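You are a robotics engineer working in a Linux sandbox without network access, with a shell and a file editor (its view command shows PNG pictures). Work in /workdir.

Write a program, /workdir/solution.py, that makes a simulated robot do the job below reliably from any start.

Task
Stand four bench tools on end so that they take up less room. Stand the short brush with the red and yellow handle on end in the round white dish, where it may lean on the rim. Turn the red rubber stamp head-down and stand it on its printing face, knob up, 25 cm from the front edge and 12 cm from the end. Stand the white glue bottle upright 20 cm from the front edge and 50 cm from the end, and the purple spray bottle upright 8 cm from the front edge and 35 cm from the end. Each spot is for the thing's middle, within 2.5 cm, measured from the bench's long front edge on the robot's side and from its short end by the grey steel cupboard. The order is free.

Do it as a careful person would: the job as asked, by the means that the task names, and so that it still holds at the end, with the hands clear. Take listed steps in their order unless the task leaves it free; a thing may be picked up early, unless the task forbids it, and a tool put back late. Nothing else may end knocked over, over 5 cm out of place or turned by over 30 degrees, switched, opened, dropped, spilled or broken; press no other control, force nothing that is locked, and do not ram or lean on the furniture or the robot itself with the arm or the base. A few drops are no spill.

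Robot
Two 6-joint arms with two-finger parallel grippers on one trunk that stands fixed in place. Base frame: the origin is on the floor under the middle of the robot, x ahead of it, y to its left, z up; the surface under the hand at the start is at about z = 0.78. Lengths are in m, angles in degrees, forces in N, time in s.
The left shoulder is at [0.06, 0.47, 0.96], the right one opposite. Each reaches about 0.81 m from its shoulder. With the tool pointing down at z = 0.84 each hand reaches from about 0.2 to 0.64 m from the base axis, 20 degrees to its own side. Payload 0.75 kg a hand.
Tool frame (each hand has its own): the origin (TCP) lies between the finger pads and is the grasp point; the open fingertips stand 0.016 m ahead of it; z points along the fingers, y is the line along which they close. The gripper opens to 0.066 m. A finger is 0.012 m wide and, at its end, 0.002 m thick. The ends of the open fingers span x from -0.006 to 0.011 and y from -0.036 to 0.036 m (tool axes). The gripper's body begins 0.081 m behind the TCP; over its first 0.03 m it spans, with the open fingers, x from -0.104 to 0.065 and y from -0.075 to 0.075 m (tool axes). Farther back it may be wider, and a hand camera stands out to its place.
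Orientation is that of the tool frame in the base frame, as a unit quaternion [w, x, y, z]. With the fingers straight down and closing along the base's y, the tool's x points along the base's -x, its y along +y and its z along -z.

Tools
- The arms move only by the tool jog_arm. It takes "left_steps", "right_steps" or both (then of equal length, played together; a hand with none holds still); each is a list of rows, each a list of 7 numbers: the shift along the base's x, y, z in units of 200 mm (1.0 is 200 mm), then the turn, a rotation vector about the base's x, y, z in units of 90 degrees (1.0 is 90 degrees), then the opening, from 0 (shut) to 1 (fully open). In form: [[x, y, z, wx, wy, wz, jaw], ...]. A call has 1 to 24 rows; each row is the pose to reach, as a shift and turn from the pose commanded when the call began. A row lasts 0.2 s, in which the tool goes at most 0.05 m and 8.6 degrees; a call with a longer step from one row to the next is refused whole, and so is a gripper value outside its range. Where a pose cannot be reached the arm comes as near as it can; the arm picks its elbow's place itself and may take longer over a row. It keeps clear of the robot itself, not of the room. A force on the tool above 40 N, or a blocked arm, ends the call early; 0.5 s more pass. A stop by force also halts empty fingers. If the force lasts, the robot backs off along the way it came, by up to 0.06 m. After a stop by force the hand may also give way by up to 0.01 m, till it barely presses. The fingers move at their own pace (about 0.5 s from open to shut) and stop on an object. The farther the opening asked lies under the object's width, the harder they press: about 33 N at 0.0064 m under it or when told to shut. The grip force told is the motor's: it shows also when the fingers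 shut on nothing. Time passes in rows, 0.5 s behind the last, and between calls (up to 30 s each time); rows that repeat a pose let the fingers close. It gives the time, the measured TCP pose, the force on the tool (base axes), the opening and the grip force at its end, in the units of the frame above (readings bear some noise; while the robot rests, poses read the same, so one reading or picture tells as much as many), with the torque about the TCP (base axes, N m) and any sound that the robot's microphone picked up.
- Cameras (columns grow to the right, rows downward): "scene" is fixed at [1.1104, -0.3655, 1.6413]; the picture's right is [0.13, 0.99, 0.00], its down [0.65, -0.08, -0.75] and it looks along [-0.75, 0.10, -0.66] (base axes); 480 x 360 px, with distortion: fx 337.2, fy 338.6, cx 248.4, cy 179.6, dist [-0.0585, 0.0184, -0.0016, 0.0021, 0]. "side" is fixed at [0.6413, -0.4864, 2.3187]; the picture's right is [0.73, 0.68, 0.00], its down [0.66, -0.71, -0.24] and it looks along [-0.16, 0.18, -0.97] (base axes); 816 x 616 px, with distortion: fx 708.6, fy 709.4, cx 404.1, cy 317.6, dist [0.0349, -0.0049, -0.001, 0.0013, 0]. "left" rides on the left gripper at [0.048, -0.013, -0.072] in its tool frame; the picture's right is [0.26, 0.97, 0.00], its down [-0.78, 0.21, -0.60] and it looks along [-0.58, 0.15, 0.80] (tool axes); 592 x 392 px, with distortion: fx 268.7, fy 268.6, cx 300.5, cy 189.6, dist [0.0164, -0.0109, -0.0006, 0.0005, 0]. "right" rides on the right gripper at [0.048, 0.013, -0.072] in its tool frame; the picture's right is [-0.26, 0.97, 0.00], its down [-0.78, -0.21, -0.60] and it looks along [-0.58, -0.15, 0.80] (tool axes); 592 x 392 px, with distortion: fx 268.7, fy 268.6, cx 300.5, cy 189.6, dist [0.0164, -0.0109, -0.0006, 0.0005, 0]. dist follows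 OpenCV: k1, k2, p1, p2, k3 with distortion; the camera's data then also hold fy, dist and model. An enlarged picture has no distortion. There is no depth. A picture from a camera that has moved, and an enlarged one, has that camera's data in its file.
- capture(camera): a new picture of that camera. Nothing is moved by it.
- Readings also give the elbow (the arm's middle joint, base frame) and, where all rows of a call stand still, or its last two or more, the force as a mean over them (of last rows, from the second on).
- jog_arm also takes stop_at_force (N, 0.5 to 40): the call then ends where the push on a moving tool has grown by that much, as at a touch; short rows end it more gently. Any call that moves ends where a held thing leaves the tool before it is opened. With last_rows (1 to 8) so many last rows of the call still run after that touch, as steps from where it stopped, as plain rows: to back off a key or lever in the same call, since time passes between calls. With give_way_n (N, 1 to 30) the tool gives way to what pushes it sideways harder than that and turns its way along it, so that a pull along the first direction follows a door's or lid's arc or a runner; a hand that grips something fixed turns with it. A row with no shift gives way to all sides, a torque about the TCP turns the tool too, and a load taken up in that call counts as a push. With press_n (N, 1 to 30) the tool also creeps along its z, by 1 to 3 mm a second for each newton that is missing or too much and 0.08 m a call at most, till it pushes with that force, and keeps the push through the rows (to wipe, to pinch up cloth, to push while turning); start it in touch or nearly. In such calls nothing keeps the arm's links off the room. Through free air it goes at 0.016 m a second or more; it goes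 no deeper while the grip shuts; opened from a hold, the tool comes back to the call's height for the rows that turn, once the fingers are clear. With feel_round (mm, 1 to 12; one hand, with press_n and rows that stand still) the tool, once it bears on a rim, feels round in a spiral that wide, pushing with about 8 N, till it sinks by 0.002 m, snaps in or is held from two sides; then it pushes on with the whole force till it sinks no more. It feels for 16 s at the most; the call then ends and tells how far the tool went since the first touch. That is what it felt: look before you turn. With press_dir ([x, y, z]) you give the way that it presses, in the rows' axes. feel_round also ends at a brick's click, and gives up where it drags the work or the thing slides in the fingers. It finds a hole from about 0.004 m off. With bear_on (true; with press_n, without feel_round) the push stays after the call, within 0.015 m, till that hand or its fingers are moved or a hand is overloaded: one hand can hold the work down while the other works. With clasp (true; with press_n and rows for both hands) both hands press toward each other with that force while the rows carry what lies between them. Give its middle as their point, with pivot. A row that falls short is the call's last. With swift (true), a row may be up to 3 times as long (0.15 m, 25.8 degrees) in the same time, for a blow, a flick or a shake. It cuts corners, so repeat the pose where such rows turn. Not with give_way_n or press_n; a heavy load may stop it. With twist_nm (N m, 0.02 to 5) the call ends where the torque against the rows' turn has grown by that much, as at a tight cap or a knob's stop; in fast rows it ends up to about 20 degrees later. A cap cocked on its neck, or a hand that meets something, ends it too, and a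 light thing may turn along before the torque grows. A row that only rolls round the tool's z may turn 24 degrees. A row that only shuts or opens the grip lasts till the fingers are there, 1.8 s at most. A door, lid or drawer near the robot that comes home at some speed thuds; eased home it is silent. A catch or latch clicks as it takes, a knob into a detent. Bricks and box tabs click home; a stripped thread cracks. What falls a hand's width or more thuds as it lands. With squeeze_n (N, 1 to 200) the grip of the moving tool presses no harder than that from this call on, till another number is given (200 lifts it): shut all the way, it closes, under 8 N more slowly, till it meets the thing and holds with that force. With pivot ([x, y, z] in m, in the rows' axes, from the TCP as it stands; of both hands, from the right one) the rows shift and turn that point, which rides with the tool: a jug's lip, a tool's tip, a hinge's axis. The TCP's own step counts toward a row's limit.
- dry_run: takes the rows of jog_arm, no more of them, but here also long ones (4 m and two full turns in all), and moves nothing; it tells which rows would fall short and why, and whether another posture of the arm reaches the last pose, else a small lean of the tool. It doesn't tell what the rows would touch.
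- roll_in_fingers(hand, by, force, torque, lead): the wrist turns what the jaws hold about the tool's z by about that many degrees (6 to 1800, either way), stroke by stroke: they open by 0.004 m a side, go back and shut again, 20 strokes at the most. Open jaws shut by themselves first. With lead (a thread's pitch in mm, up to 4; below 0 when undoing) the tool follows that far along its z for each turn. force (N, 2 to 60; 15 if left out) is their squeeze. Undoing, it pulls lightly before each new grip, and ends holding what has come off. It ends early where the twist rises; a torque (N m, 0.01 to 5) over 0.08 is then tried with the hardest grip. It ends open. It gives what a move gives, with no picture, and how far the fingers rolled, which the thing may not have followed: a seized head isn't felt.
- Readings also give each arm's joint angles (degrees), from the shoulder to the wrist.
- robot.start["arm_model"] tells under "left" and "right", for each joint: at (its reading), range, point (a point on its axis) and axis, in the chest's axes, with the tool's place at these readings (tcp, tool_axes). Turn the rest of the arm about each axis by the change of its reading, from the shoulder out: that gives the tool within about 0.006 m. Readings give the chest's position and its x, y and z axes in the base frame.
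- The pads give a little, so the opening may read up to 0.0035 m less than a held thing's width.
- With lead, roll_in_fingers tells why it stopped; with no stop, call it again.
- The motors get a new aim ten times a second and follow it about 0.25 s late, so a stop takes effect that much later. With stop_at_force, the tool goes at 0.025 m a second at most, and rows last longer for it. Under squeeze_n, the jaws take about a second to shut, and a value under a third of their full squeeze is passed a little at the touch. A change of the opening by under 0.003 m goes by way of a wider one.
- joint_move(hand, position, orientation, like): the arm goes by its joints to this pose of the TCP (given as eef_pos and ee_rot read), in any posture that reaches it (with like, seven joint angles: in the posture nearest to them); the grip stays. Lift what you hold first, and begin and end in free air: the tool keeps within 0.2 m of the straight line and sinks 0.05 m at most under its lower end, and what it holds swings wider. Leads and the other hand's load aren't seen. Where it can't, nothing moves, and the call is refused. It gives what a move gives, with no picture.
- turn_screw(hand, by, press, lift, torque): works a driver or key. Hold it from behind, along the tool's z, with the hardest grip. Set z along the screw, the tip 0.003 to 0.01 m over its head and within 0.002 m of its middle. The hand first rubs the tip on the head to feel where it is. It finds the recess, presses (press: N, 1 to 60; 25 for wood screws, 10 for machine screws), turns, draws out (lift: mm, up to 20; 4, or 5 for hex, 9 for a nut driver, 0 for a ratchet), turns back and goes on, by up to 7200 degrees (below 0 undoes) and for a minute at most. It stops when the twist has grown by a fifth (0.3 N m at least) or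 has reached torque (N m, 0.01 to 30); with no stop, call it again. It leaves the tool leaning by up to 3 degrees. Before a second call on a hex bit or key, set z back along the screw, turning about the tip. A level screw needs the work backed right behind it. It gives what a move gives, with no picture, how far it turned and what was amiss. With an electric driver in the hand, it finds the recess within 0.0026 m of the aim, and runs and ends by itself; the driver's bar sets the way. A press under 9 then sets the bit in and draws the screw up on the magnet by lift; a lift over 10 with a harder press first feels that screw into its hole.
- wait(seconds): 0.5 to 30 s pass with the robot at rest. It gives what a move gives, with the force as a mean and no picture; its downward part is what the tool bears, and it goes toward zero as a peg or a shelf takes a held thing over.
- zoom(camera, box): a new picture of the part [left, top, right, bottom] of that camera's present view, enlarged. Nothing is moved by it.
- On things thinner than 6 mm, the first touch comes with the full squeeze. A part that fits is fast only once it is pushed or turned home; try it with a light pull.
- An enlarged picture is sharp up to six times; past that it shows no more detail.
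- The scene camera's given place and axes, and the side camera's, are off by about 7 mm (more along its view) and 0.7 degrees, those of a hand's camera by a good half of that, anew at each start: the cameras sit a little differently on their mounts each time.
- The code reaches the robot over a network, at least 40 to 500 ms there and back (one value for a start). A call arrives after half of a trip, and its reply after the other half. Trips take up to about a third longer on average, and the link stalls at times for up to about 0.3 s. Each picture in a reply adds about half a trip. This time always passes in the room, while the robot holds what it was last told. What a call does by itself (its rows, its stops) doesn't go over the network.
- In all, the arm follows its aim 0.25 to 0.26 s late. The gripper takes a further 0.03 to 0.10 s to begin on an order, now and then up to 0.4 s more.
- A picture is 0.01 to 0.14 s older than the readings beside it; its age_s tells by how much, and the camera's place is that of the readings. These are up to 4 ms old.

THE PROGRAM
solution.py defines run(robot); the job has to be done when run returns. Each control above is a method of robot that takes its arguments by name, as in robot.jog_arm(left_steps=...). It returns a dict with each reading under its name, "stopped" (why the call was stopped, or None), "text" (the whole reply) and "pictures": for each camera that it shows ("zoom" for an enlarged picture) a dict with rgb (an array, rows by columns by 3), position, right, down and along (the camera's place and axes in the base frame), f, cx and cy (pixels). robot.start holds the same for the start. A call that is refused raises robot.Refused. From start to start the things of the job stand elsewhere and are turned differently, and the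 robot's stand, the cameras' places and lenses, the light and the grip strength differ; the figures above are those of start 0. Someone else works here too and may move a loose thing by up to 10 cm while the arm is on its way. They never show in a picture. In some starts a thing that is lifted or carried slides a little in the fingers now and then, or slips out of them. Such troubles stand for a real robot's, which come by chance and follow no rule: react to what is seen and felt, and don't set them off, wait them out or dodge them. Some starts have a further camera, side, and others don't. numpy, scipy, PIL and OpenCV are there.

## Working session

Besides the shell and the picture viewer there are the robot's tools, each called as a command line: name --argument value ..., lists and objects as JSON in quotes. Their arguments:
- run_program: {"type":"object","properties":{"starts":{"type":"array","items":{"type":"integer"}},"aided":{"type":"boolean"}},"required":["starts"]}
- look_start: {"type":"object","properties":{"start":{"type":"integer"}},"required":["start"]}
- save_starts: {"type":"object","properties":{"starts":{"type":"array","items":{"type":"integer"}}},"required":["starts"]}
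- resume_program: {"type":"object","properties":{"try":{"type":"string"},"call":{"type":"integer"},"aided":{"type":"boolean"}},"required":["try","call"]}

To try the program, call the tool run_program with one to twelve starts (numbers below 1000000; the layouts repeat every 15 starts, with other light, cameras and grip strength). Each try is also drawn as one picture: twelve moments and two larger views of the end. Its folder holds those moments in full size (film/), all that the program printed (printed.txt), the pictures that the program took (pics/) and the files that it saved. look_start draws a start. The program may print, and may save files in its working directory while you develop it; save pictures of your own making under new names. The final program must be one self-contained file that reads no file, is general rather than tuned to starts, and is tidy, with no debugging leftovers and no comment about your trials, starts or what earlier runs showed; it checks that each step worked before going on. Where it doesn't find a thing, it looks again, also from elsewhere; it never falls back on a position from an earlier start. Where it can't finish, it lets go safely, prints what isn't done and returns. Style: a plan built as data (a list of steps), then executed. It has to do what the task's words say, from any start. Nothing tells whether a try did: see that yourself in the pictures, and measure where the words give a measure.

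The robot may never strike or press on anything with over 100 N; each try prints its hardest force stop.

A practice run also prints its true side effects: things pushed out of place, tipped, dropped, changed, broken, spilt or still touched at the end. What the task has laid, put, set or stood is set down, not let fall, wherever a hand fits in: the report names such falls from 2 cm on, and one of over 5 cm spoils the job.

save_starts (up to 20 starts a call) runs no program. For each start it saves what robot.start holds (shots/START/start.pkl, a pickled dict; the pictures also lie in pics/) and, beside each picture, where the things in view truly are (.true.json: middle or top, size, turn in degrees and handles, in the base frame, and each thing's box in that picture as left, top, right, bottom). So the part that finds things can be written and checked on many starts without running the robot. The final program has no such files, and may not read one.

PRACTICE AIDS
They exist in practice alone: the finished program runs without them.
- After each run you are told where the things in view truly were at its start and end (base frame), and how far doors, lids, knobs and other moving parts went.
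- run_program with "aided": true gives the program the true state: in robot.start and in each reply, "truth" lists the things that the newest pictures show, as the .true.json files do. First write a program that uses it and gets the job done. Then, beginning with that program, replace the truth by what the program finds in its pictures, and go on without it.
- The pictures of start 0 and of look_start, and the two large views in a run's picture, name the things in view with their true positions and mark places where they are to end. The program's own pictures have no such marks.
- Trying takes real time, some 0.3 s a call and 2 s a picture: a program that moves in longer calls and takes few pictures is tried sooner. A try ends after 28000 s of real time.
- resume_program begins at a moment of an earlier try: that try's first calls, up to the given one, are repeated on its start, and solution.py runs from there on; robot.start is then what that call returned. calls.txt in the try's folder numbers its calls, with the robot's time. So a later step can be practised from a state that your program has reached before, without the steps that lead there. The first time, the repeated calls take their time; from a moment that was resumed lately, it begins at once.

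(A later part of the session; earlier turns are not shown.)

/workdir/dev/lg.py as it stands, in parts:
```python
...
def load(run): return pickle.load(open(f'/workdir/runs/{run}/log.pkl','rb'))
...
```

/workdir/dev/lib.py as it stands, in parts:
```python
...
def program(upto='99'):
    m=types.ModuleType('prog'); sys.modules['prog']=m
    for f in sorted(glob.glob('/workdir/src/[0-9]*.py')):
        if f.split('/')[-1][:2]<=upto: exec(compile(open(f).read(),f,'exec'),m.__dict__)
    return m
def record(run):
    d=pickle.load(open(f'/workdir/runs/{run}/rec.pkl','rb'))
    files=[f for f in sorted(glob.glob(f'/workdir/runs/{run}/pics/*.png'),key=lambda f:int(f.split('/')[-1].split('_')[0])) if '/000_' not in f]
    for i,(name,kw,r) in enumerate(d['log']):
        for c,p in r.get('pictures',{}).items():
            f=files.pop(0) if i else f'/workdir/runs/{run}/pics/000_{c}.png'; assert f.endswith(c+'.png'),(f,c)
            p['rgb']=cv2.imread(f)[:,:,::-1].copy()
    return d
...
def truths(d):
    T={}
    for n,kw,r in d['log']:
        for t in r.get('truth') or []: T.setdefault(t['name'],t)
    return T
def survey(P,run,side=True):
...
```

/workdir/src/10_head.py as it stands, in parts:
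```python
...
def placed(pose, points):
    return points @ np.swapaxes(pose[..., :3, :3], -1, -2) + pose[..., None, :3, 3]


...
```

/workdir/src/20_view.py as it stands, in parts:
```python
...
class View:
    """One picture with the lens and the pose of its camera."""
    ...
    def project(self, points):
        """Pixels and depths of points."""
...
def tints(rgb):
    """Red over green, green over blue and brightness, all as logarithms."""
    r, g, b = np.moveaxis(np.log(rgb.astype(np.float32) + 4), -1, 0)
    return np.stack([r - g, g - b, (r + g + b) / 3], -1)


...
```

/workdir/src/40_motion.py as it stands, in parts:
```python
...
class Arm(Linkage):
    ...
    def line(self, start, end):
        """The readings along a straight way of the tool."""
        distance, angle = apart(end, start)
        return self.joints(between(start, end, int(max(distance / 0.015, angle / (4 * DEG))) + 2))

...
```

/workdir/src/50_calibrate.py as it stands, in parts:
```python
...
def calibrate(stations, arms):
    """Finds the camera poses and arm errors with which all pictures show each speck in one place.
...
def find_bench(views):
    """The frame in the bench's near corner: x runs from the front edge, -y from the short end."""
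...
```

run_program --starts '[18,19,20,21,22,23,24,25,26,27,28,29]' --aided true

```text
start 18: the program ran to its end; ended at 134 s after 64 calls; force stops 0; side effects: none; picture: runs/010_start18/film.png
truly, at the start (base frame, m): suede brush middle [0.307, -0.001, 0.79], turned -88.0 degrees; dip dish top [0.417, -0.033, 0.788], turned -91.0 degrees; shoe cleaner spray middle [0.28, 0.138, 0.892], turned 0.0 degrees; bench end top [0.37, 0.11, 0.78], turned -90.0 degrees; pre-inked stamp middle [0.516, 0.121, 0.795], turned -91.0 degrees; glue bottle middle [0.331, -0.309, 0.867], turned -67.0 degrees; packing strip top [0.34, -0.47, 0.78], turned -90.0 degrees; shoe cleaner spray trigger middle [0.249, 0.138, 0.96], turned to -0.0 degrees (shut 0.0, open 20.0); solid toe form middle [0.392, 0.107, 0.796], turned -84.0 degrees; dipping dish middle [0.417, -0.033, 0.803], turned -91.0 degrees; short end of the ankle strap middle [0.511, -0.179, 0.866]; short end of the ankle strap middle [0.512, -0.268, 0.866]; parcel scale tare button middle [0.514, -0.07, 0.799], slid to -0.0 (shut 0.0, open 0.002); ankle strap middle [0.548, -0.212, 0.843]; blower switch middle [0.64, 0.16, 0.836], turned to -12.0 degrees (shut -12.0, open 12.0); heat dial middle [0.638, 0.235, 0.84], turned to -45.0 degrees (shut -45.0, open 45.0)
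truly, at the end (base frame, m): suede brush middle [0.307, -0.001, 0.79], turned -88.0 degrees; dip dish top [0.417, -0.033, 0.788], turned -91.0 degrees; shoe cleaner spray middle [0.28, 0.138, 0.892], turned 0.0 degrees; bench end top [0.37, 0.11, 0.78], turned -90.0 degrees; pre-inked stamp middle [0.516, 0.121, 0.795], turned -91.0 degrees; glue bottle middle [0.331, -0.309, 0.867], turned -67.0 degrees; packing strip top [0.34, -0.47, 0.78], turned -90.0 degrees
truly, parts that move: shoe cleaner spray trigger turns from 0 (shut) to 20 (open) degrees: -0 at the start, -0 to -0 on the way, -0 at the end; parcel scale tare button slides from 0 (shut) to 2 (open) mm: -0 at the start, -0 to -0 on the way, -0 at the end; blower switch turns from -12 (shut) to 12 (open) degrees: -12 at the start, -12 to -12 on the way, -12 at the end; heat dial turns from -45 (shut) to 45 (open) degrees: -45 at the start, -45 to -45 on the way, -45 at the end; silver left shoe ankle chain turns from -70 (shut) to 70 (open) degrees: 0 at the start, 0 to 0 on the way, 0 at the end; blower head turns from -30 (shut) to 25 (open) degrees: -0 at the start, -0 to -0 on the way, -0 at the end; silver right shoe ankle chain turns from -70 (shut) to 70 (open) degrees: 0 at the start, 0 to 0 on the way, 0 at the end

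start 19: the program ran to its end; ended at 123 s after 64 calls; force stops 0; side effects: none; picture: runs/010_start19/film.png
truly, at the start (base frame, m): suede brush middle [0.258, 0.046, 0.79], turned -33.0 degrees; dip dish top [0.415, -0.03, 0.788], turned -114.0 degrees; shoe cleaner spray middle [0.291, 0.227, 0.892], turned 0.0 degrees; bench end top [0.37, 0.11, 0.78], turned -90.0 degrees; pre-inked stamp middle [0.516, 0.121, 0.795], turned -91.0 degrees; glue bottle middle [0.333, -0.3, 0.867], turned 104.0 degrees; packing strip top [0.34, -0.47, 0.78], turned -90.0 degrees; shoe cleaner spray trigger middle [0.26, 0.227, 0.96], turned to -0.0 degrees (shut 0.0, open 20.0); solid toe form middle [0.326, 0.12, 0.796], turned -90.0 degrees; dipping dish middle [0.415, -0.03, 0.803], turned -114.0 degrees; short end of the ankle strap middle [0.511, -0.179, 0.866]; short end of the ankle strap middle [0.512, -0.267, 0.866]; parcel scale tare button middle [0.514, -0.07, 0.799], slid to -0.0 (shut 0.0, open 0.002); ankle strap middle [0.548, -0.212, 0.843]; silver left shoe ankle chain middle [0.569, -0.219, 0.827], turned to 0.0 degrees (shut -70.0, open 70.0); ankle strap middle [0.544, -0.303, 0.841]
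truly, at the end (base frame, m): suede brush middle [0.258, 0.046, 0.79], turned -33.0 degrees; dip dish top [0.415, -0.03, 0.788], turned -114.0 degrees; shoe cleaner spray middle [0.291, 0.227, 0.892], turned 0.0 degrees; bench end top [0.37, 0.11, 0.78], turned -90.0 degrees; pre-inked stamp middle [0.516, 0.121, 0.795], turned -91.0 degrees; glue bottle middle [0.333, -0.3, 0.867], turned 104.0 degrees; packing strip top [0.34, -0.47, 0.78], turned -90.0 degrees; shoe cleaner spray trigger middle [0.26, 0.227, 0.96], turned to -0.0 degrees (shut 0.0, open 20.0)
truly, parts that move: shoe cleaner spray trigger turns from 0 (shut) to 20 (open) degrees: -0 at the start, -0 to -0 on the way, -0 at the end; parcel scale tare button slides from 0 (shut) to 2 (open) mm: -0 at the start, -0 to -0 on the way, -0 at the end; silver left shoe ankle chain turns from -70 (shut) to 70 (open) degrees: 0 at the start, 0 to 0 on the way, 0 at the end; blower switch turns from -12 (shut) to 12 (open) degrees: -12 at the start, -12 to -12 on the way, -12 at the end; blower head turns from -30 (shut) to 25 (open) degrees: -0 at the start, -0 to -0 on the way, -0 at the end; heat dial turns from -45 (shut) to 45 (open) degrees: -45 at the start, -45 to -45 on the way, -45 at the end; silver right shoe ankle chain turns from -70 (shut) to 70 (open) degrees: 0 at the start, 0 to 0 on the way, 0 at the end

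start 20: the program ran to its end; ended at 121 s after 64 calls; force stops 0; side effects: none; picture: runs/010_start20/film.png
truly, at the start (base frame, m): suede brush middle [0.242, 0.006, 0.79], turned -100.0 degrees; dip dish top [0.411, 0.005, 0.788], turned 92.0 degrees; shoe cleaner spray middle [0.285, 0.279, 0.892], turned 0.0 degrees; bench end top [0.37, 0.11, 0.78], turned -90.0 degrees; pre-inked stamp middle [0.516, 0.121, 0.795], turned -91.0 degrees; glue bottle middle [0.325, -0.194, 0.867], turned -137.0 degrees; packing strip top [0.34, -0.47, 0.78], turned -90.0 degrees; shoe cleaner spray trigger middle [0.254, 0.279, 0.96], turned to -0.0 degrees (shut 0.0, open 20.0); short end of the ankle strap middle [0.511, -0.179, 0.866]; dipping dish middle [0.411, 0.005, 0.803], turned 92.0 degrees; short end of the ankle strap middle [0.512, -0.267, 0.866]; parcel scale tare button middle [0.514, -0.07, 0.799], slid to -0.0 (shut 0.0, open 0.002); ankle strap middle [0.548, -0.212, 0.843]; solid toe form middle [0.326, 0.12, 0.796], turned -90.0 degrees; silver left shoe ankle chain middle [0.569, -0.219, 0.827], turned to 0.0 degrees (shut -70.0, open 70.0); left party shoe middle [0.611, -0.185, 0.834], turned -86.0 degrees
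truly, at the end (base frame, m): suede brush middle [0.242, 0.006, 0.79], turned -100.0 degrees; dip dish top [0.411, 0.005, 0.788], turned 92.0 degrees; shoe cleaner spray middle [0.285, 0.279, 0.892], turned 0.0 degrees; bench end top [0.37, 0.11, 0.78], turned -90.0 degrees; pre-inked stamp middle [0.516, 0.121, 0.795], turned -91.0 degrees; glue bottle middle [0.325, -0.194, 0.867], turned -137.0 degrees; packing strip top [0.34, -0.47, 0.78], turned -90.0 degrees; shoe cleaner spray trigger middle [0.254, 0.279, 0.96], turned to -0.0 degrees (shut 0.0, open 20.0)
truly, parts that move: shoe cleaner spray trigger turns from 0 (shut) to 20 (open) degrees: -0 at the start, -0 to -0 on the way, -0 at the end; parcel scale tare button slides from 0 (shut) to 2 (open) mm: -0 at the start, -0 to -0 on the way, -0 at the end; silver left shoe ankle chain turns from -70 (shut) to 70 (open) degrees: 0 at the start, 0 to 0 on the way, 0 at the end; silver right shoe ankle chain turns from -70 (shut) to 70 (open) degrees: 0 at the start, 0 to 0 on the way, 0 at the end; blower head turns from -30 (shut) to 25 (open) degrees: -0 at the start, -0 to -0 on the way, -0 at the end; blower switch turns from -12 (shut) to 12 (open) degrees: -12 at the start, -12 to -12 on the way, -12 at the end; heat dial turns from -45 (shut) to 45 (open) degrees: -45 at the start, -45 to -45 on the way, -45 at the end

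start 21: the program ran to its end; ended at 136 s after 63 calls; force stops 0; side effects: none; picture: runs/010_start21/film.png
truly, at the start (base frame, m): suede brush middle [0.301, 0.018, 0.79], turned 41.0 degrees; dip dish top [0.475, 0.045, 0.788], turned 12.0 degrees; shoe cleaner spray middle [0.334, 0.363, 0.892], turned 0.0 degrees; bench end top [0.42, 0.16, 0.78], turned -90.0 degrees; pre-inked stamp middle [0.566, 0.171, 0.795], turned -91.0 degrees; glue bottle middle [0.374, -0.143, 0.867], turned 92.0 degrees; packing strip top [0.39, -0.42, 0.78], turned -90.0 degrees; shoe cleaner spray trigger middle [0.303, 0.363, 0.96], turned to -0.0 degrees (shut 0.0, open 20.0); solid toe form middle [0.376, 0.17, 0.796], turned -90.0 degrees; dipping dish middle [0.475, 0.045, 0.803], turned 12.0 degrees; short end of the ankle strap middle [0.561, -0.129, 0.866]; short end of the ankle strap middle [0.562, -0.218, 0.866]; parcel scale tare button middle [0.564, -0.02, 0.799], slid to -0.0 (shut 0.0, open 0.002); ankle strap middle [0.598, -0.162, 0.843]; silver left shoe ankle chain middle [0.619, -0.169, 0.827], turned to 0.0 degrees (shut -70.0, open 70.0); ankle strap middle [0.594, -0.254, 0.841]
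truly, at the end (base frame, m): suede brush middle [0.301, 0.018, 0.79], turned 41.0 degrees; dip dish top [0.475, 0.045, 0.788], turned 12.0 degrees; shoe cleaner spray middle [0.334, 0.363, 0.892], turned 0.0 degrees; bench end top [0.42, 0.16, 0.78], turned -90.0 degrees; pre-inked stamp middle [0.566, 0.171, 0.795], turned -91.0 degrees; glue bottle middle [0.374, -0.143, 0.867], turned 92.0 degrees; packing strip top [0.39, -0.42, 0.78], turned -90.0 degrees; shoe cleaner spray trigger middle [0.303, 0.363, 0.96], turned to -0.0 degrees (shut 0.0, open 20.0); lid of the front GOLD EU 36 box middle [0.339, -0.898, 0.938], turned -89.0 degrees
truly, parts that move: shoe cleaner spray trigger turns from 0 (shut) to 20 (open) degrees: -0 at the start, -0 to -0 on the way, -0 at the end; parcel scale tare button slides from 0 (shut) to 2 (open) mm: -0 at the start, -0 to -0 on the way, -0 at the end; silver left shoe ankle chain turns from -70 (shut) to 70 (open) degrees: 0 at the start, 0 to 0 on the way, 0 at the end; blower switch turns from -12 (shut) to 12 (open) degrees: -12 at the start, -12 to -12 on the way, -12 at the end; heat dial turns from -45 (shut) to 45 (open) degrees: -45 at the start, -45 to -45 on the way, -45 at the end; blower head turns from -30 (shut) to 25 (open) degrees: -0 at the start, -0 to -0 on the way, -0 at the end; silver right shoe ankle chain turns from -70 (shut) to 70 (open) degrees: 0 at the start, 0 to 0 on the way, 0 at the end

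start 22: the program ran to its end; ended at 137 s after 64 calls; force stops 0; side effects: none; picture: runs/010_start22/film.png
truly, at the start (base frame, m): suede brush middle [0.254, -0.03, 0.79], turned 106.0 degrees; dip dish top [0.415, -0.031, 0.788], turned 135.0 degrees; shoe cleaner spray middle [0.292, 0.28, 0.892], turned 0.0 degrees; bench end top [0.37, 0.11, 0.78], turned -90.0 degrees; pre-inked stamp middle [0.516, 0.121, 0.795], turned -91.0 degrees; glue bottle middle [0.354, -0.27, 0.867], turned -147.0 degrees; packing strip top [0.34, -0.47, 0.78], turned -90.0 degrees; shoe cleaner spray trigger middle [0.261, 0.28, 0.96], turned to -0.0 degrees (shut 0.0, open 20.0); short end of the ankle strap middle [0.511, -0.179, 0.866]; dipping dish middle [0.415, -0.031, 0.803], turned 135.0 degrees; short end of the ankle strap middle [0.512, -0.267, 0.866]; parcel scale tare button middle [0.514, -0.07, 0.799], slid to -0.0 (shut 0.0, open 0.002); ankle strap middle [0.548, -0.212, 0.843]; silver left shoe ankle chain middle [0.569, -0.219, 0.827], turned to 0.0 degrees (shut -70.0, open 70.0); solid toe form middle [0.326, 0.12, 0.796], turned -90.0 degrees; left party shoe middle [0.611, -0.185, 0.834], turned -86.0 degrees
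truly, at the end (base frame, m): suede brush middle [0.254, -0.03, 0.79], turned 106.0 degrees; dip dish top [0.415, -0.031, 0.788], turned 135.0 degrees; shoe cleaner spray middle [0.292, 0.28, 0.892], turned 0.0 degrees; bench end top [0.37, 0.11, 0.78], turned -90.0 degrees; pre-inked stamp middle [0.516, 0.121, 0.795], turned -91.0 degrees; glue bottle middle [0.354, -0.27, 0.867], turned -147.0 degrees; packing strip top [0.34, -0.47, 0.78], turned -90.0 degrees; shoe cleaner spray trigger middle [0.261, 0.28, 0.96], turned to -0.0 degrees (shut 0.0, open 20.0)
truly, parts that move: shoe cleaner spray trigger turns from 0 (shut) to 20 (open) degrees: -0 at the start, -0 to -0 on the way, -0 at the end; parcel scale tare button slides from 0 (shut) to 2 (open) mm: -0 at the start, -0 to -0 on the way, -0 at the end; silver left shoe ankle chain turns from -70 (shut) to 70 (open) degrees: 0 at the start, 0 to 0 on the way, 0 at the end; silver right shoe ankle chain turns from -70 (shut) to 70 (open) degrees: 0 at the start, 0 to 0 on the way, 0 at the end; blower switch turns from -12 (shut) to 12 (open) degrees: -12 at the start, -12 to -12 on the way, -12 at the end; blower head turns from -30 (shut) to 25 (open) degrees: -0 at the start, -0 to -0 on the way, -0 at the end; heat dial turns from -45 (shut) to 45 (open) degrees: -45 at the start, -45 to -45 on the way, -45 at the end

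start 23: the program ran to its end; ended at 125 s after 64 calls; force stops 0; side effects: none; picture: runs/010_start23/film.png
truly, at the start (base frame, m): suede brush middle [0.274, 0.035, 0.79], turned -53.0 degrees; dip dish top [0.4, -0.047, 0.788], turned -177.0 degrees; shoe cleaner spray middle [0.264, 0.286, 0.892], turned 0.0 degrees; bench end top [0.37, 0.11, 0.78], turned -90.0 degrees; pre-inked stamp middle [0.516, 0.121, 0.795], turned -91.0 degrees; glue bottle middle [0.305, -0.157, 0.867], turned -64.0 degrees; packing strip top [0.34, -0.47, 0.78], turned -90.0 degrees; shoe cleaner spray trigger middle [0.233, 0.286, 0.96], turned to -0.0 degrees (shut 0.0, open 20.0); short end of the ankle strap middle [0.511, -0.179, 0.866]; dipping dish middle [0.4, -0.047, 0.803], turned -177.0 degrees; solid toe form middle [0.326, 0.12, 0.796], turned -90.0 degrees; short end of the ankle strap middle [0.512, -0.268, 0.866]; parcel scale tare button middle [0.514, -0.07, 0.799], slid to -0.0 (shut 0.0, open 0.002); ankle strap middle [0.548, -0.212, 0.843]; silver left shoe ankle chain middle [0.569, -0.219, 0.827], turned to 0.0 degrees (shut -70.0, open 70.0); left party shoe middle [0.611, -0.185, 0.834], turned -86.0 degrees
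truly, at the end (base frame, m): suede brush middle [0.274, 0.035, 0.79], turned -53.0 degrees; dip dish top [0.4, -0.047, 0.788], turned -177.0 degrees; shoe cleaner spray middle [0.264, 0.286, 0.892], turned 0.0 degrees; bench end top [0.37, 0.11, 0.78], turned -90.0 degrees; pre-inked stamp middle [0.516, 0.121, 0.795], turned -91.0 degrees; glue bottle middle [0.305, -0.157, 0.867], turned -64.0 degrees; packing strip top [0.34, -0.47, 0.78], turned -90.0 degrees; shoe cleaner spray trigger middle [0.233, 0.286, 0.96], turned to -0.0 degrees (shut 0.0, open 20.0)
truly, parts that move: shoe cleaner spray trigger turns from 0 (shut) to 20 (open) degrees: -0 at the start, -0 to -0 on the way, -0 at the end; parcel scale tare button slides from 0 (shut) to 2 (open) mm: -0 at the start, -0 to -0 on the way, -0 at the end; silver left shoe ankle chain turns from -70 (shut) to 70 (open) degrees: 0 at the start, 0 to 0 on the way, 0 at the end; silver right shoe ankle chain turns from -70 (shut) to 70 (open) degrees: 0 at the start, 0 to 0 on the way, 0 at the end; blower head turns from -30 (shut) to 25 (open) degrees: -0 at the start, -0 to -0 on the way, -0 at the end; blower switch turns from -12 (shut) to 12 (open) degrees: -12 at the start, -12 to -12 on the way, -12 at the end; heat dial turns from -45 (shut) to 45 (open) degrees: -45 at the start, -45 to -45 on the way, -45 at the end; blower fan turns from 0 (shut) to 360 (open) degrees: 0 at the start, 0 to 0 on the way, 0 at the end

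start 24: the program ran to its end; ended at 132 s after 64 calls; force stops 0; side effects: none; picture: runs/010_start24/film.png
truly, at the start (base frame, m): suede brush middle [0.241, -0.049, 0.79], turned 71.0 degrees; dip dish top [0.41, 0.021, 0.788], turned -56.0 degrees; shoe cleaner spray middle [0.269, 0.226, 0.892], turned 0.0 degrees; bench end top [0.37, 0.16, 0.78], turned -90.0 degrees; pre-inked stamp middle [0.516, 0.171, 0.795], turned -91.0 degrees; glue bottle middle [0.335, -0.262, 0.867], turned -100.0 degrees; packing strip top [0.34, -0.42, 0.78], turned -90.0 degrees; shoe cleaner spray trigger middle [0.238, 0.226, 0.96], turned to -0.0 degrees (shut 0.0, open 20.0); solid toe form middle [0.326, 0.17, 0.796], turned -90.0 degrees; short end of the ankle strap middle [0.511, -0.129, 0.866]; short end of the ankle strap middle [0.512, -0.217, 0.866]; dipping dish middle [0.41, 0.021, 0.803], turned -56.0 degrees; ankle strap middle [0.548, -0.162, 0.843]; parcel scale tare button middle [0.514, -0.02, 0.799], slid to -0.0 (shut 0.0, open 0.002); silver left shoe ankle chain middle [0.569, -0.169, 0.827], turned to 0.0 degrees (shut -70.0, open 70.0); ankle strap middle [0.544, -0.253, 0.841]
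truly, at the end (base frame, m): suede brush middle [0.241, -0.049, 0.79], turned 71.0 degrees; dip dish top [0.41, 0.021, 0.788], turned -56.0 degrees; shoe cleaner spray middle [0.269, 0.226, 0.892], turned 0.0 degrees; bench end top [0.37, 0.16, 0.78], turned -90.0 degrees; pre-inked stamp middle [0.516, 0.171, 0.795], turned -91.0 degrees; glue bottle middle [0.335, -0.262, 0.867], turned -100.0 degrees; packing strip top [0.34, -0.42, 0.78], turned -90.0 degrees; shoe cleaner spray trigger middle [0.238, 0.226, 0.96], turned to -0.0 degrees (shut 0.0, open 20.0); lid of the front GOLD EU 36 box middle [0.289, -0.898, 0.938], turned -89.0 degrees
truly, parts that move: shoe cleaner spray trigger turns from 0 (shut) to 20 (open) degrees: -0 at the start, -0 to -0 on the way, -0 at the end; parcel scale tare button slides from 0 (shut) to 2 (open) mm: -0 at the start, -0 to -0 on the way, -0 at the end; silver left shoe ankle chain turns from -70 (shut) to 70 (open) degrees: 0 at the start, 0 to 0 on the way, 0 at the end; silver right shoe ankle chain turns from -70 (shut) to 70 (open) degrees: 0 at the start, 0 to 0 on the way, 0 at the end; blower switch turns from -12 (shut) to 12 (open) degrees: -12 at the start, -12 to -12 on the way, -12 at the end; blower head turns from -30 (shut) to 25 (open) degrees: -0 at the start, -0 to -0 on the way, -0 at the end; heat dial turns from -45 (shut) to 45 (open) degrees: -45 at the start, -45 to -45 on the way, -45 at the end

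start 25: the program ran to its end; ended at 128 s after 64 calls; force stops 0; side effects: none; picture: runs/010_start25/film.png
truly, at the start (base frame, m): suede brush middle [0.299, 0.059, 0.79], turned -162.0 degrees; dip dish top [0.457, -0.032, 0.788], turned 30.0 degrees; shoe cleaner spray middle [0.349, 0.262, 0.892], turned 0.0 degrees; bench end top [0.42, 0.11, 0.78], turned -90.0 degrees; pre-inked stamp middle [0.566, 0.121, 0.795], turned -91.0 degrees; glue bottle middle [0.375, -0.295, 0.867], turned 153.0 degrees; packing strip top [0.39, -0.47, 0.78], turned -90.0 degrees; shoe cleaner spray trigger middle [0.318, 0.262, 0.96], turned to -0.0 degrees (shut 0.0, open 20.0); solid toe form middle [0.378, 0.121, 0.796], turned -89.0 degrees; dipping dish middle [0.457, -0.032, 0.803], turned 30.0 degrees; short end of the ankle strap middle [0.561, -0.179, 0.866]; parcel scale tare button middle [0.564, -0.07, 0.799], slid to -0.0 (shut 0.0, open 0.002); short end of the ankle strap middle [0.562, -0.268, 0.866]; ankle strap middle [0.598, -0.212, 0.843]; blower switch middle [0.69, 0.16, 0.836], turned to -12.0 degrees (shut -12.0, open 12.0); heat dial middle [0.688, 0.235, 0.84], turned to -45.0 degrees (shut -45.0, open 45.0)
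truly, at the end (base frame, m): suede brush middle [0.299, 0.059, 0.79], turned -162.0 degrees; dip dish top [0.457, -0.032, 0.788], turned 30.0 degrees; shoe cleaner spray middle [0.349, 0.262, 0.892], turned 0.0 degrees; bench end top [0.42, 0.11, 0.78], turned -90.0 degrees; pre-inked stamp middle [0.566, 0.121, 0.795], turned -91.0 degrees; glue bottle middle [0.375, -0.295, 0.867], turned 153.0 degrees; packing strip top [0.39, -0.47, 0.78], turned -90.0 degrees; shoe cleaner spray trigger middle [0.318, 0.262, 0.96], turned to -0.0 degrees (shut 0.0, open 20.0)
truly, parts that move: shoe cleaner spray trigger turns from 0 (shut) to 20 (open) degrees: -0 at the start, -0 to -0 on the way, -0 at the end; parcel scale tare button slides from 0 (shut) to 2 (open) mm: -0 at the start, -0 to -0 on the way, -0 at the end; blower switch turns from -12 (shut) to 12 (open) degrees: -12 at the start, -12 to -12 on the way, -12 at the end; heat dial turns from -45 (shut) to 45 (open) degrees: -45 at the start, -45 to -45 on the way, -45 at the end; silver left shoe ankle chain turns from -70 (shut) to 70 (open) degrees: 0 at the start, 0 to 0 on the way, 0 at the end; blower head turns from -30 (shut) to 25 (open) degrees: -0 at the start, -0 to -0 on the way, -0 at the end; silver right shoe ankle chain turns from -70 (shut) to 70 (open) degrees: 0 at the start, 0 to 0 on the way, 0 at the end

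start 26: the program ran to its end; ended at 123 s after 63 calls; force stops 0; side effects: none; picture: runs/010_start26/film.png
truly, at the start (base frame, m): suede brush middle [0.291, 0.08, 0.79], turned -128.0 degrees; dip dish top [0.453, 0.043, 0.788], turned -19.0 degrees; shoe cleaner spray middle [0.316, 0.263, 0.892], turned 0.0 degrees; bench end top [0.42, 0.16, 0.78], turned -90.0 degrees; pre-inked stamp middle [0.566, 0.171, 0.795], turned -91.0 degrees; glue bottle middle [0.374, -0.254, 0.867], turned -164.0 degrees; packing strip top [0.39, -0.42, 0.78], turned -90.0 degrees; shoe cleaner spray trigger middle [0.285, 0.263, 0.96], turned to -0.0 degrees (shut 0.0, open 20.0); solid toe form middle [0.376, 0.17, 0.796], turned -90.0 degrees; short end of the ankle strap middle [0.561, -0.129, 0.866]; dipping dish middle [0.453, 0.043, 0.803], turned -19.0 degrees; short end of the ankle strap middle [0.562, -0.217, 0.866]; parcel scale tare button middle [0.564, -0.02, 0.799], slid to -0.0 (shut 0.0, open 0.002); ankle strap middle [0.598, -0.162, 0.843]; silver left shoe ankle chain middle [0.619, -0.169, 0.827], turned to 0.0 degrees (shut -70.0, open 70.0); ankle strap middle [0.594, -0.253, 0.841]
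truly, at the end (base frame, m): suede brush middle [0.291, 0.08, 0.79], turned -128.0 degrees; dip dish top [0.453, 0.043, 0.788], turned -19.0 degrees; shoe cleaner spray middle [0.316, 0.263, 0.892], turned 0.0 degrees; bench end top [0.42, 0.16, 0.78], turned -90.0 degrees; pre-inked stamp middle [0.566, 0.171, 0.795], turned -91.0 degrees; glue bottle middle [0.374, -0.254, 0.867], turned -164.0 degrees; packing strip top [0.39, -0.42, 0.78], turned -90.0 degrees; shoe cleaner spray trigger middle [0.285, 0.263, 0.96], turned to -0.0 degrees (shut 0.0, open 20.0); lid of the front GOLD EU 36 box middle [0.339, -0.898, 0.938], turned -89.0 degrees
truly, parts that move: shoe cleaner spray trigger turns from 0 (shut) to 20 (open) degrees: -0 at the start, -0 to -0 on the way, -0 at the end; parcel scale tare button slides from 0 (shut) to 2 (open) mm: -0 at the start, -0 to -0 on the way, -0 at the end; silver left shoe ankle chain turns from -70 (shut) to 70 (open) degrees: 0 at the start, 0 to 0 on the way, 0 at the end; silver right shoe ankle chain turns from -70 (shut) to 70 (open) degrees: 0 at the start, 0 to 0 on the way, 0 at the end; blower switch turns from -12 (shut) to 12 (open) degrees: -12 at the start, -12 to -12 on the way, -12 at the end; heat dial turns from -45 (shut) to 45 (open) degrees: -45 at the start, -45 to -45 on the way, -45 at the end; blower head turns from -30 (shut) to 25 (open) degrees: -0 at the start, -0 to -0 on the way, -0 at the end

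start 27: the program ran to its end; ended at 123 s after 64 calls; force stops 0; side effects: none; picture: runs/010_start27/film.png
truly, at the start (base frame, m): suede brush middle [0.339, -0.066, 0.79], turned 173.0 degrees; dip dish top [0.468, -0.003, 0.788], turned 176.0 degrees; shoe cleaner spray middle [0.304, 0.183, 0.892], turned 0.0 degrees; bench end top [0.42, 0.11, 0.78], turned -90.0 degrees; pre-inked stamp middle [0.566, 0.121, 0.795], turned -91.0 degrees; glue bottle middle [0.37, -0.36, 0.867], turned 2.0 degrees; packing strip top [0.39, -0.47, 0.78], turned -90.0 degrees; shoe cleaner spray trigger middle [0.273, 0.183, 0.96], turned to -0.0 degrees (shut 0.0, open 20.0); short end of the ankle strap middle [0.561, -0.179, 0.866]; short end of the ankle strap middle [0.562, -0.268, 0.866]; solid toe form middle [0.376, 0.12, 0.796], turned -90.0 degrees; ankle strap middle [0.598, -0.212, 0.843]; ankle strap middle [0.594, -0.304, 0.841]; dipping dish middle [0.468, -0.003, 0.803], turned 176.0 degrees; silver left shoe ankle chain middle [0.619, -0.219, 0.827], turned to 0.0 degrees (shut -70.0, open 70.0); silver right shoe ankle chain middle [0.618, -0.252, 0.827], turned to 0.0 degrees (shut -70.0, open 70.0)
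truly, at the end (base frame, m): suede brush middle [0.339, -0.066, 0.79], turned 173.0 degrees; dip dish top [0.468, -0.003, 0.788], turned 176.0 degrees; shoe cleaner spray middle [0.304, 0.183, 0.892], turned 0.0 degrees; bench end top [0.42, 0.11, 0.78], turned -90.0 degrees; pre-inked stamp middle [0.566, 0.121, 0.795], turned -91.0 degrees; glue bottle middle [0.37, -0.36, 0.867], turned 2.0 degrees; packing strip top [0.39, -0.47, 0.78], turned -90.0 degrees; shoe cleaner spray trigger middle [0.273, 0.183, 0.96], turned to -0.0 degrees (shut 0.0, open 20.0)
truly, parts that move: shoe cleaner spray trigger turns from 0 (shut) to 20 (open) degrees: -0 at the start, -0 to -0 on the way, -0 at the end; silver left shoe ankle chain turns from -70 (shut) to 70 (open) degrees: 0 at the start, 0 to 0 on the way, 0 at the end; silver right shoe ankle chain turns from -70 (shut) to 70 (open) degrees: 0 at the start, 0 to 0 on the way, 0 at the end; parcel scale tare button slides from 0 (shut) to 2 (open) mm: -0 at the start, -0 to -0 on the way, -0 at the end; heat dial turns from -45 (shut) to 45 (open) degrees: -45 at the start, -45 to -45 on the way, -45 at the end; blower switch turns from -12 (shut) to 12 (open) degrees: -12 at the start, -12 to -12 on the way, -12 at the end; blower head turns from -30 (shut) to 25 (open) degrees: -0 at the start, -0 to -0 on the way, -0 at the end

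start 28: the program ran to its end; ended at 136 s after 63 calls; force stops 0; side effects: none; picture: runs/010_start28/film.png
truly, at the start (base frame, m): suede brush middle [0.337, 0.054, 0.79], turned 78.0 degrees; dip dish top [0.465, -0.015, 0.788], turned -26.0 degrees; shoe cleaner spray middle [0.334, 0.218, 0.892], turned 0.0 degrees; bench end top [0.42, 0.11, 0.78], turned -90.0 degrees; pre-inked stamp middle [0.566, 0.121, 0.795], turned -91.0 degrees; glue bottle middle [0.372, -0.15, 0.867], turned 19.0 degrees; packing strip top [0.39, -0.47, 0.78], turned -90.0 degrees; shoe cleaner spray trigger middle [0.303, 0.218, 0.96], turned to -0.0 degrees (shut 0.0, open 20.0); dipping dish middle [0.465, -0.015, 0.803], turned -26.0 degrees; solid toe form middle [0.423, 0.126, 0.796], turned -90.0 degrees; short end of the ankle strap middle [0.561, -0.179, 0.866]; parcel scale tare button middle [0.564, -0.07, 0.799], slid to -0.0 (shut 0.0, open 0.002); short end of the ankle strap middle [0.562, -0.268, 0.866]; ankle strap middle [0.598, -0.212, 0.843]; silver left shoe ankle chain middle [0.619, -0.219, 0.827], turned to 0.0 degrees (shut -70.0, open 70.0); ankle strap middle [0.594, -0.304, 0.841]
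truly, at the end (base frame, m): suede brush middle [0.337, 0.054, 0.79], turned 78.0 degrees; dip dish top [0.465, -0.015, 0.788], turned -26.0 degrees; shoe cleaner spray middle [0.334, 0.218, 0.892], turned 0.0 degrees; bench end top [0.42, 0.11, 0.78], turned -90.0 degrees; pre-inked stamp middle [0.566, 0.121, 0.795], turned -91.0 degrees; glue bottle middle [0.372, -0.15, 0.867], turned 19.0 degrees; packing strip top [0.39, -0.47, 0.78], turned -90.0 degrees; shoe cleaner spray trigger middle [0.303, 0.218, 0.96], turned to -0.0 degrees (shut 0.0, open 20.0)
truly, parts that move: shoe cleaner spray trigger turns from 0 (shut) to 20 (open) degrees: -0 at the start, -0 to -0 on the way, -0 at the end; parcel scale tare button slides from 0 (shut) to 2 (open) mm: -0 at the start, -0 to -0 on the way, -0 at the end; silver left shoe ankle chain turns from -70 (shut) to 70 (open) degrees: 0 at the start, 0 to 0 on the way, 0 at the end; heat dial turns from -45 (shut) to 45 (open) degrees: -45 at the start, -45 to -45 on the way, -45 at the end; blower switch turns from -12 (shut) to 12 (open) degrees: -12 at the start, -12 to -12 on the way, -12 at the end; blower head turns from -30 (shut) to 25 (open) degrees: -0 at the start, -0 to -0 on the way, -0 at the end; blower fan turns from 0 (shut) to 360 (open) degrees: 0 at the start, 0 to 0 on the way, 0 at the end; silver right shoe ankle chain turns from -70 (shut) to 70 (open) degrees: 0 at the start, 0 to 0 on the way, 0 at the end

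start 29: the program ran to its end; ended at 132 s after 63 calls; force stops 0; side effects: none; picture: runs/010_start29/film.png
truly, at the start (base frame, m): suede brush middle [0.288, -0.081, 0.79], turned 78.0 degrees; dip dish top [0.413, -0.026, 0.788], turned -160.0 degrees; shoe cleaner spray middle [0.294, 0.27, 0.892], turned 0.0 degrees; bench end top [0.37, 0.11, 0.78], turned -90.0 degrees; pre-inked stamp middle [0.516, 0.121, 0.795], turned -91.0 degrees; glue bottle middle [0.346, -0.201, 0.867], turned 62.0 degrees; packing strip top [0.34, -0.47, 0.78], turned -90.0 degrees; shoe cleaner spray trigger middle [0.263, 0.27, 0.96], turned to -0.0 degrees (shut 0.0, open 20.0); dipping dish middle [0.413, -0.026, 0.803], turned -160.0 degrees; short end of the ankle strap middle [0.511, -0.179, 0.866]; parcel scale tare button middle [0.514, -0.07, 0.799], slid to -0.0 (shut 0.0, open 0.002); solid toe form middle [0.326, 0.12, 0.796], turned -90.0 degrees; short end of the ankle strap middle [0.512, -0.267, 0.866]; ankle strap middle [0.548, -0.212, 0.843]; heat dial middle [0.638, 0.235, 0.84], turned to -45.0 degrees (shut -45.0, open 45.0); silver left shoe ankle chain middle [0.569, -0.219, 0.827], turned to 0.0 degrees (shut -70.0, open 70.0)
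truly, at the end (base frame, m): suede brush middle [0.288, -0.081, 0.79], turned 78.0 degrees; dip dish top [0.413, -0.026, 0.788], turned -160.0 degrees; shoe cleaner spray middle [0.294, 0.27, 0.892], turned 0.0 degrees; bench end top [0.37, 0.11, 0.78], turned -90.0 degrees; pre-inked stamp middle [0.516, 0.121, 0.795], turned -91.0 degrees; glue bottle middle [0.346, -0.201, 0.867], turned 62.0 degrees; packing strip top [0.34, -0.47, 0.78], turned -90.0 degrees; shoe cleaner spray trigger middle [0.263, 0.27, 0.96], turned to -0.0 degrees (shut 0.0, open 20.0)
truly, parts that move: shoe cleaner spray trigger turns from 0 (shut) to 20 (open) degrees: -0 at the start, -0 to -0 on the way, -0 at the end; parcel scale tare button slides from 0 (shut) to 2 (open) mm: -0 at the start, -0 to -0 on the way, -0 at the end; heat dial turns from -45 (shut) to 45 (open) degrees: -45 at the start, -45 to -45 on the way, -45 at the end; silver left shoe ankle chain turns from -70 (shut) to 70 (open) degrees: 0 at the start, 0 to 0 on the way, 0 at the end; blower head turns from -30 (shut) to 25 (open) degrees: -0 at the start, -0 to -0 on the way, -0 at the end; blower switch turns from -12 (shut) to 12 (open) degrees: -12 at the start, -12 to -12 on the way, -12 at the end; silver right shoe ankle chain turns from -70 (shut) to 70 (open) degrees: 0 at the start, 0 to 0 on the way, 0 at the end
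```

```bash
cd /workdir; python3 - <<'E'
from dev.lib import *
from collections import defaultdict
D=defaultdict(list)
for f in glob.glob('runs/010_*/rec.pkl'):
    for k,v in pickle.load(open(f,'rb'))['lag']: D[k].append(v)
for k,v in D.items():
    v=np.array(v)*np.r_[[1e3]*3,[57.3]*3]; print(k.ljust(20),'mean',v.mean(0).round(1),'sd',v.std(0).round(1),'max',abs(v).max(0).round(1))
E
cat > /tmp/c2.py <<'E'
from dev.lib import *
import time,os
P=program('50'); os.makedirs('/tmp/cal',exist_ok=True)
side=sys.argv[1]=='1'
for f in sorted(glob.glob('runs/009_*')+glob.glob('runs/010_*')):
    run=f.split('/')[-1]
    d,arms,st=survey(P,run,side); t1=time.time()
    used,marks=P.calibrate(st,list(arms.values())); t2=time.time()
    B=P.find_bench([v for s in used for v in s.views]); T=truths(d); e=np.array(T['bench end']['top'])+[-0.17,0.24,0]
    g=P.placed(B,np.array([[0.25,-0.12,0],[0.2,-0.5,0],[0.08,-0.35,0]]))-(e+np.array([[0.25,-0.12,0],[0.2,-0.5,0],[0.08,-0.35,0]]))
    print(run,side,len(used),'/',len(st),len(marks),'goal err',(g[:,:2]*1e3).round(0).ravel(),'yaw %.1f'%np.degrees(B[1,0]),'t %.1f'%(t2-t1),flush=True)
    pickle.dump(dict(poses=[s.pose if any(s is u for u in used) else None for s in st],marks=marks,B=B,err={k:(a.errors,a.covariance) for k,a in arms.items()}),open(f'/tmp/cal/{run}_{int(side)}.pkl','wb'))
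E
export OMP_NUM_THREADS=1 OPENBLAS_NUM_THREADS=1; python3 /tmp/c2.py 1 > /tmp/o1 2>&1 & python3 /tmp/c2.py 0 > /tmp/o0 2>&1; wait; cat /tmp/o1 /tmp/o0
```

```text
far                  mean [ 1.2  0.1 -0.6 -0.  -0.   0. ] sd [2.2 1.7 2.3 0.4 0.5 0.5] max [11.2  5.1  5.7  1.1  1.4  1.3]
[0, 0, 0]            mean [ 0.2  0.1  0.3  0.  -0.1  0. ] sd [1.2 0.8 1.  0.3 0.2 0.2] max [3.2 2.5 3.7 0.9 0.7 0.5]
[0, 0, -0.04]        mean [-0.3 -0.1  0.7  0.  -0.  -0. ] sd [1.  1.1 0.9 0.2 0.2 0.2] max [2.2 2.3 3.  0.5 0.4 0.4]
[0, 0, -0.043]       mean [-0.  -0.1 -0.5 -0.  -0.1  0. ] sd [1.  0.7 1.5 0.2 0.2 0.2] max [2.1 1.6 3.9 0.6 0.5 0.4]
[0, 0, -0.046]       mean [-0.1  0.   0.2 -0.  -0.   0. ] sd [1.1 0.8 1.7 0.2 0.2 0.2] max [3.  2.1 4.4 0.4 0.6 0.6]
[0, 0, -0.03]        mean [-0.5  0.2  0.2  0.  -0.  -0. ] sd [1.2 1.6 2.2 0.3 0.2 0.3] max [3.8 4.  5.3 0.6 0.4 0.5]
[0.003, 0, 0]        mean [ 0.1 -0.2  0.5 -0.   0.1 -0. ] sd [1.  1.1 0.9 0.3 0.2 0.3] max [2.1 2.5 2.7 0.9 0.5 0.7]
[0.003, 0.003, 0]    mean [ 0.5  0.2 -0.7  0.1 -0.  -0. ] sd [1.2 1.2 1.7 0.3 0.3 0.2] max [2.5 2.2 4.9 0.7 0.6 0.7]
009_start0 True 12 / 12 289 goal err [ 4. -2. -0. -2.  2. -0.] yaw -0.6 t 18.6
009_start1 True 12 / 12 307 goal err [ 1. -3. -0. -3.  0. -2.] yaw -0.2 t 17.3
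009_start2 True 12 / 12 278 goal err [2. 5. 8. 4. 5. 2.] yaw 0.8 t 15.0
010_start18 True 12 / 12 256 goal err [10.  1.  9.  1. 10.  1.] yaw -0.0 t 13.4
010_start19 True 12 / 12 267 goal err [ 4. -2.  3. -2.  3. -1.] yaw -0.2 t 16.6
010_start20 True 12 / 12 307 goal err [-4.  0. -3. -0. -3. -1.] yaw 0.2 t 17.7
010_start21 True 12 / 12 275 goal err [14. -9.  8. -9. 10. -6.] yaw -1.0 t 18.8
010_start22 True 12 / 12 232 goal err [ 6. -1.  5. -1.  6. -0.] yaw -0.2 t 13.4
010_start23 True 12 / 12 292 goal err [6. 2. 7. 2. 6. 2.] yaw 0.2 t 17.1
010_start24 True 12 / 12 297 goal err [7. 2. 8. 2. 7. 2.] yaw 0.2 t 16.0
010_start25 True 12 / 12 245 goal err [ 6.  0.  7.  0.  7. -0.] yaw 0.2 t 15.0
010_start26 True 12 / 12 282 goal err [-2.  2. -1.  2. -2.  2.] yaw 0.2 t 16.5
010_start27 True 12 / 12 261 goal err [ 1.  0.  2.  0.  2. -0.] yaw 0.2 t 18.0
010_start28 True 12 / 12 269 goal err [-7. -1. -6. -1. -6. -1.] yaw 0.2 t 16.9
010_start29 True 12 / 12 253 goal err [6. 1. 5. 1. 6. 2.] yaw -0.2 t 15.7
009_start0 False 11 / 11 254 goal err [ 3. -1. -1. -1.  1.  1.] yaw -0.6 t 15.2
009_start1 False 11 / 11 264 goal err [ 1. -3. -0. -3.  0. -2.] yaw -0.2 t 13.0
009_start2 False 11 / 11 237 goal err [2. 5. 8. 4. 5. 2.] yaw 0.8 t 13.0
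010_start18 False 11 / 11 236 goal err [10.  1.  9.  1. 10.  1.] yaw -0.0 t 13.5
010_start19 False 11 / 11 248 goal err [ 4. -1.  3. -1.  4. -0.] yaw -0.2 t 13.9
010_start20 False 11 / 11 268 goal err [-4. -1. -5. -1. -4. -1.] yaw -0.0 t 14.7
010_start21 False 11 / 11 237 goal err [14. -9.  8. -9. 10. -6.] yaw -1.0 t 16.3
010_start22 False 11 / 11 210 goal err [ 7. -1.  6. -1.  7. -1.] yaw -0.0 t 12.9
010_start23 False 11 / 11 274 goal err [6. 3. 7. 3. 6. 3.] yaw 0.2 t 15.8
010_start24 False 11 / 11 267 goal err [7. 3. 8. 3. 7. 3.] yaw 0.2 t 13.1
010_start25 False 11 / 11 225 goal err [6. 1. 7. 1. 6. 1.] yaw 0.2 t 12.3
010_start26 False 11 / 11 258 goal err [-2.  2. -1.  2. -2.  2.] yaw 0.2 t 11.8
010_start27 False 11 / 11 230 goal err [ 2.  0.  3.  0.  3. -0.] yaw 0.2 t 12.8
010_start28 False 11 / 11 223 goal err [-7.  0. -6.  0. -6. -0.] yaw 0.2 t 14.7
010_start29 False 11 / 11 240 goal err [6. 2. 5. 2. 6. 3.] yaw -0.2 t 14.6
```

```bash
cd /workdir; cat >> dev/lib.py <<'E'
RUNS=[f.split('/')[-1] for f in sorted(glob.glob('/workdir/runs/009_*')+glob.glob('/workdir/runs/010_*'))]
def calibrated(P,run,side=True):
    d=record(run); c=pickle.load(open(f'/tmp/cal/{run}_{int(side)}.pkl','rb')); views=[]; cams=[]; n=0
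    for name,kw,r in d['log']:
        if name=='zoom' and (side or kw['camera']!='side'):
            v=P.View(kw['camera'],r['pictures']['zoom'])
            if kw['camera'] not in cams: cams.append(kw['camera'])
            v.pose=c['poses'][cams.index(kw['camera'])]; views.append(v)
        if name=='capture':
            v=P.View(kw['camera'],r['pictures'][kw['camera']]); v.pose=c['poses'][len(cams)+n]; n+=1; views.append(v)
    return d,c,views
E
cat > /tmp/col.py <<'E'
from dev.lib import *
P=program('50')
T=[];C=[];tt=[]
for run in RUNS:
    d,c,views=calibrated(P,run)
    tr=truths(d)
    for v in views:
        tt.append(v.tint); m=np.zeros(v.rgb.shape[:2],np.uint8)
        for n in ('suede brush','pre-inked stamp','glue bottle','shoe cleaner spray','dipping dish'):
            p,z=v.project(np.array([tr[n]['centre']]))
            if z[0]>0.05: cv2.circle(m,tuple(map(int,p[0])),int(max(tr[n]['size'])*0.55*v.focal[0]/z[0]),1,-1)
        im=cv2.GaussianBlur(v.rgb,(0,0),0.8); t=P.tints(im)-v.tint
        k=np.nonzero(m.ravel())[0][::7]; T.append(t.reshape(-1,3)[k]); C.append(im.reshape(-1,3)[k])
T=np.vstack(T);C=np.vstack(C); tt=np.array(tt); print(tt.min(0),np.median(tt,0),tt.max(0))
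ims=[]
for a,b,ra,rb in ((0,1,(-0.7,1.6),(-1.3,1.8)),(0,2,(-0.7,1.6),(-2.5,0.8)),(1,2,(-1.3,1.8),(-2.5,0.8))):
    N=650; i=np.clip((T[:,a]-ra[0])/(ra[1]-ra[0])*N/2,0,N/2-1).astype(int); j=np.clip((rb[1]-T[:,b])/(rb[1]-rb[0])*N/2,0,N/2-1).astype(int)
    n=np.bincount(j*(N//2)+i,minlength=(N//2)**2); col=np.stack([np.bincount(j*(N//2)+i,C[:,k],minlength=(N//2)**2) for k in (2,1,0)],1)/np.maximum(n,1)[:,None]
    col=col/np.maximum(col.max(1,keepdims=True),1)*np.clip(np.log1p(n)/6,0,1)[:,None]*255
    im=cv2.resize(col.reshape(N//2,N//2,3).astype(np.uint8),(N,N),interpolation=0)
    for t in np.arange(-2.4,2,0.2):
        u=int((t-ra[0])/(ra[1]-ra[0])*N); w=int((rb[1]-t)/(rb[1]-rb[0])*N)
        cv2.line(im,(u,0),(u,N),(0,60,0),1); cv2.line(im,(0,w),(N,w),(0,60,0),1)
        cv2.putText(im,'%.1f'%t,(u,N-3),0,0.35,(0,255,0)); cv2.putText(im,'%.1f'%t,(0,w),0,0.35,(0,255,0))
    ims.append(im)
cv2.imwrite('v/a.png',np.hstack(ims))
E
python3 /tmp/col.py
```

```text
[0.166 0.062 4.794] [0.232 0.178 5.013] [0.332 0.281 5.331]
```

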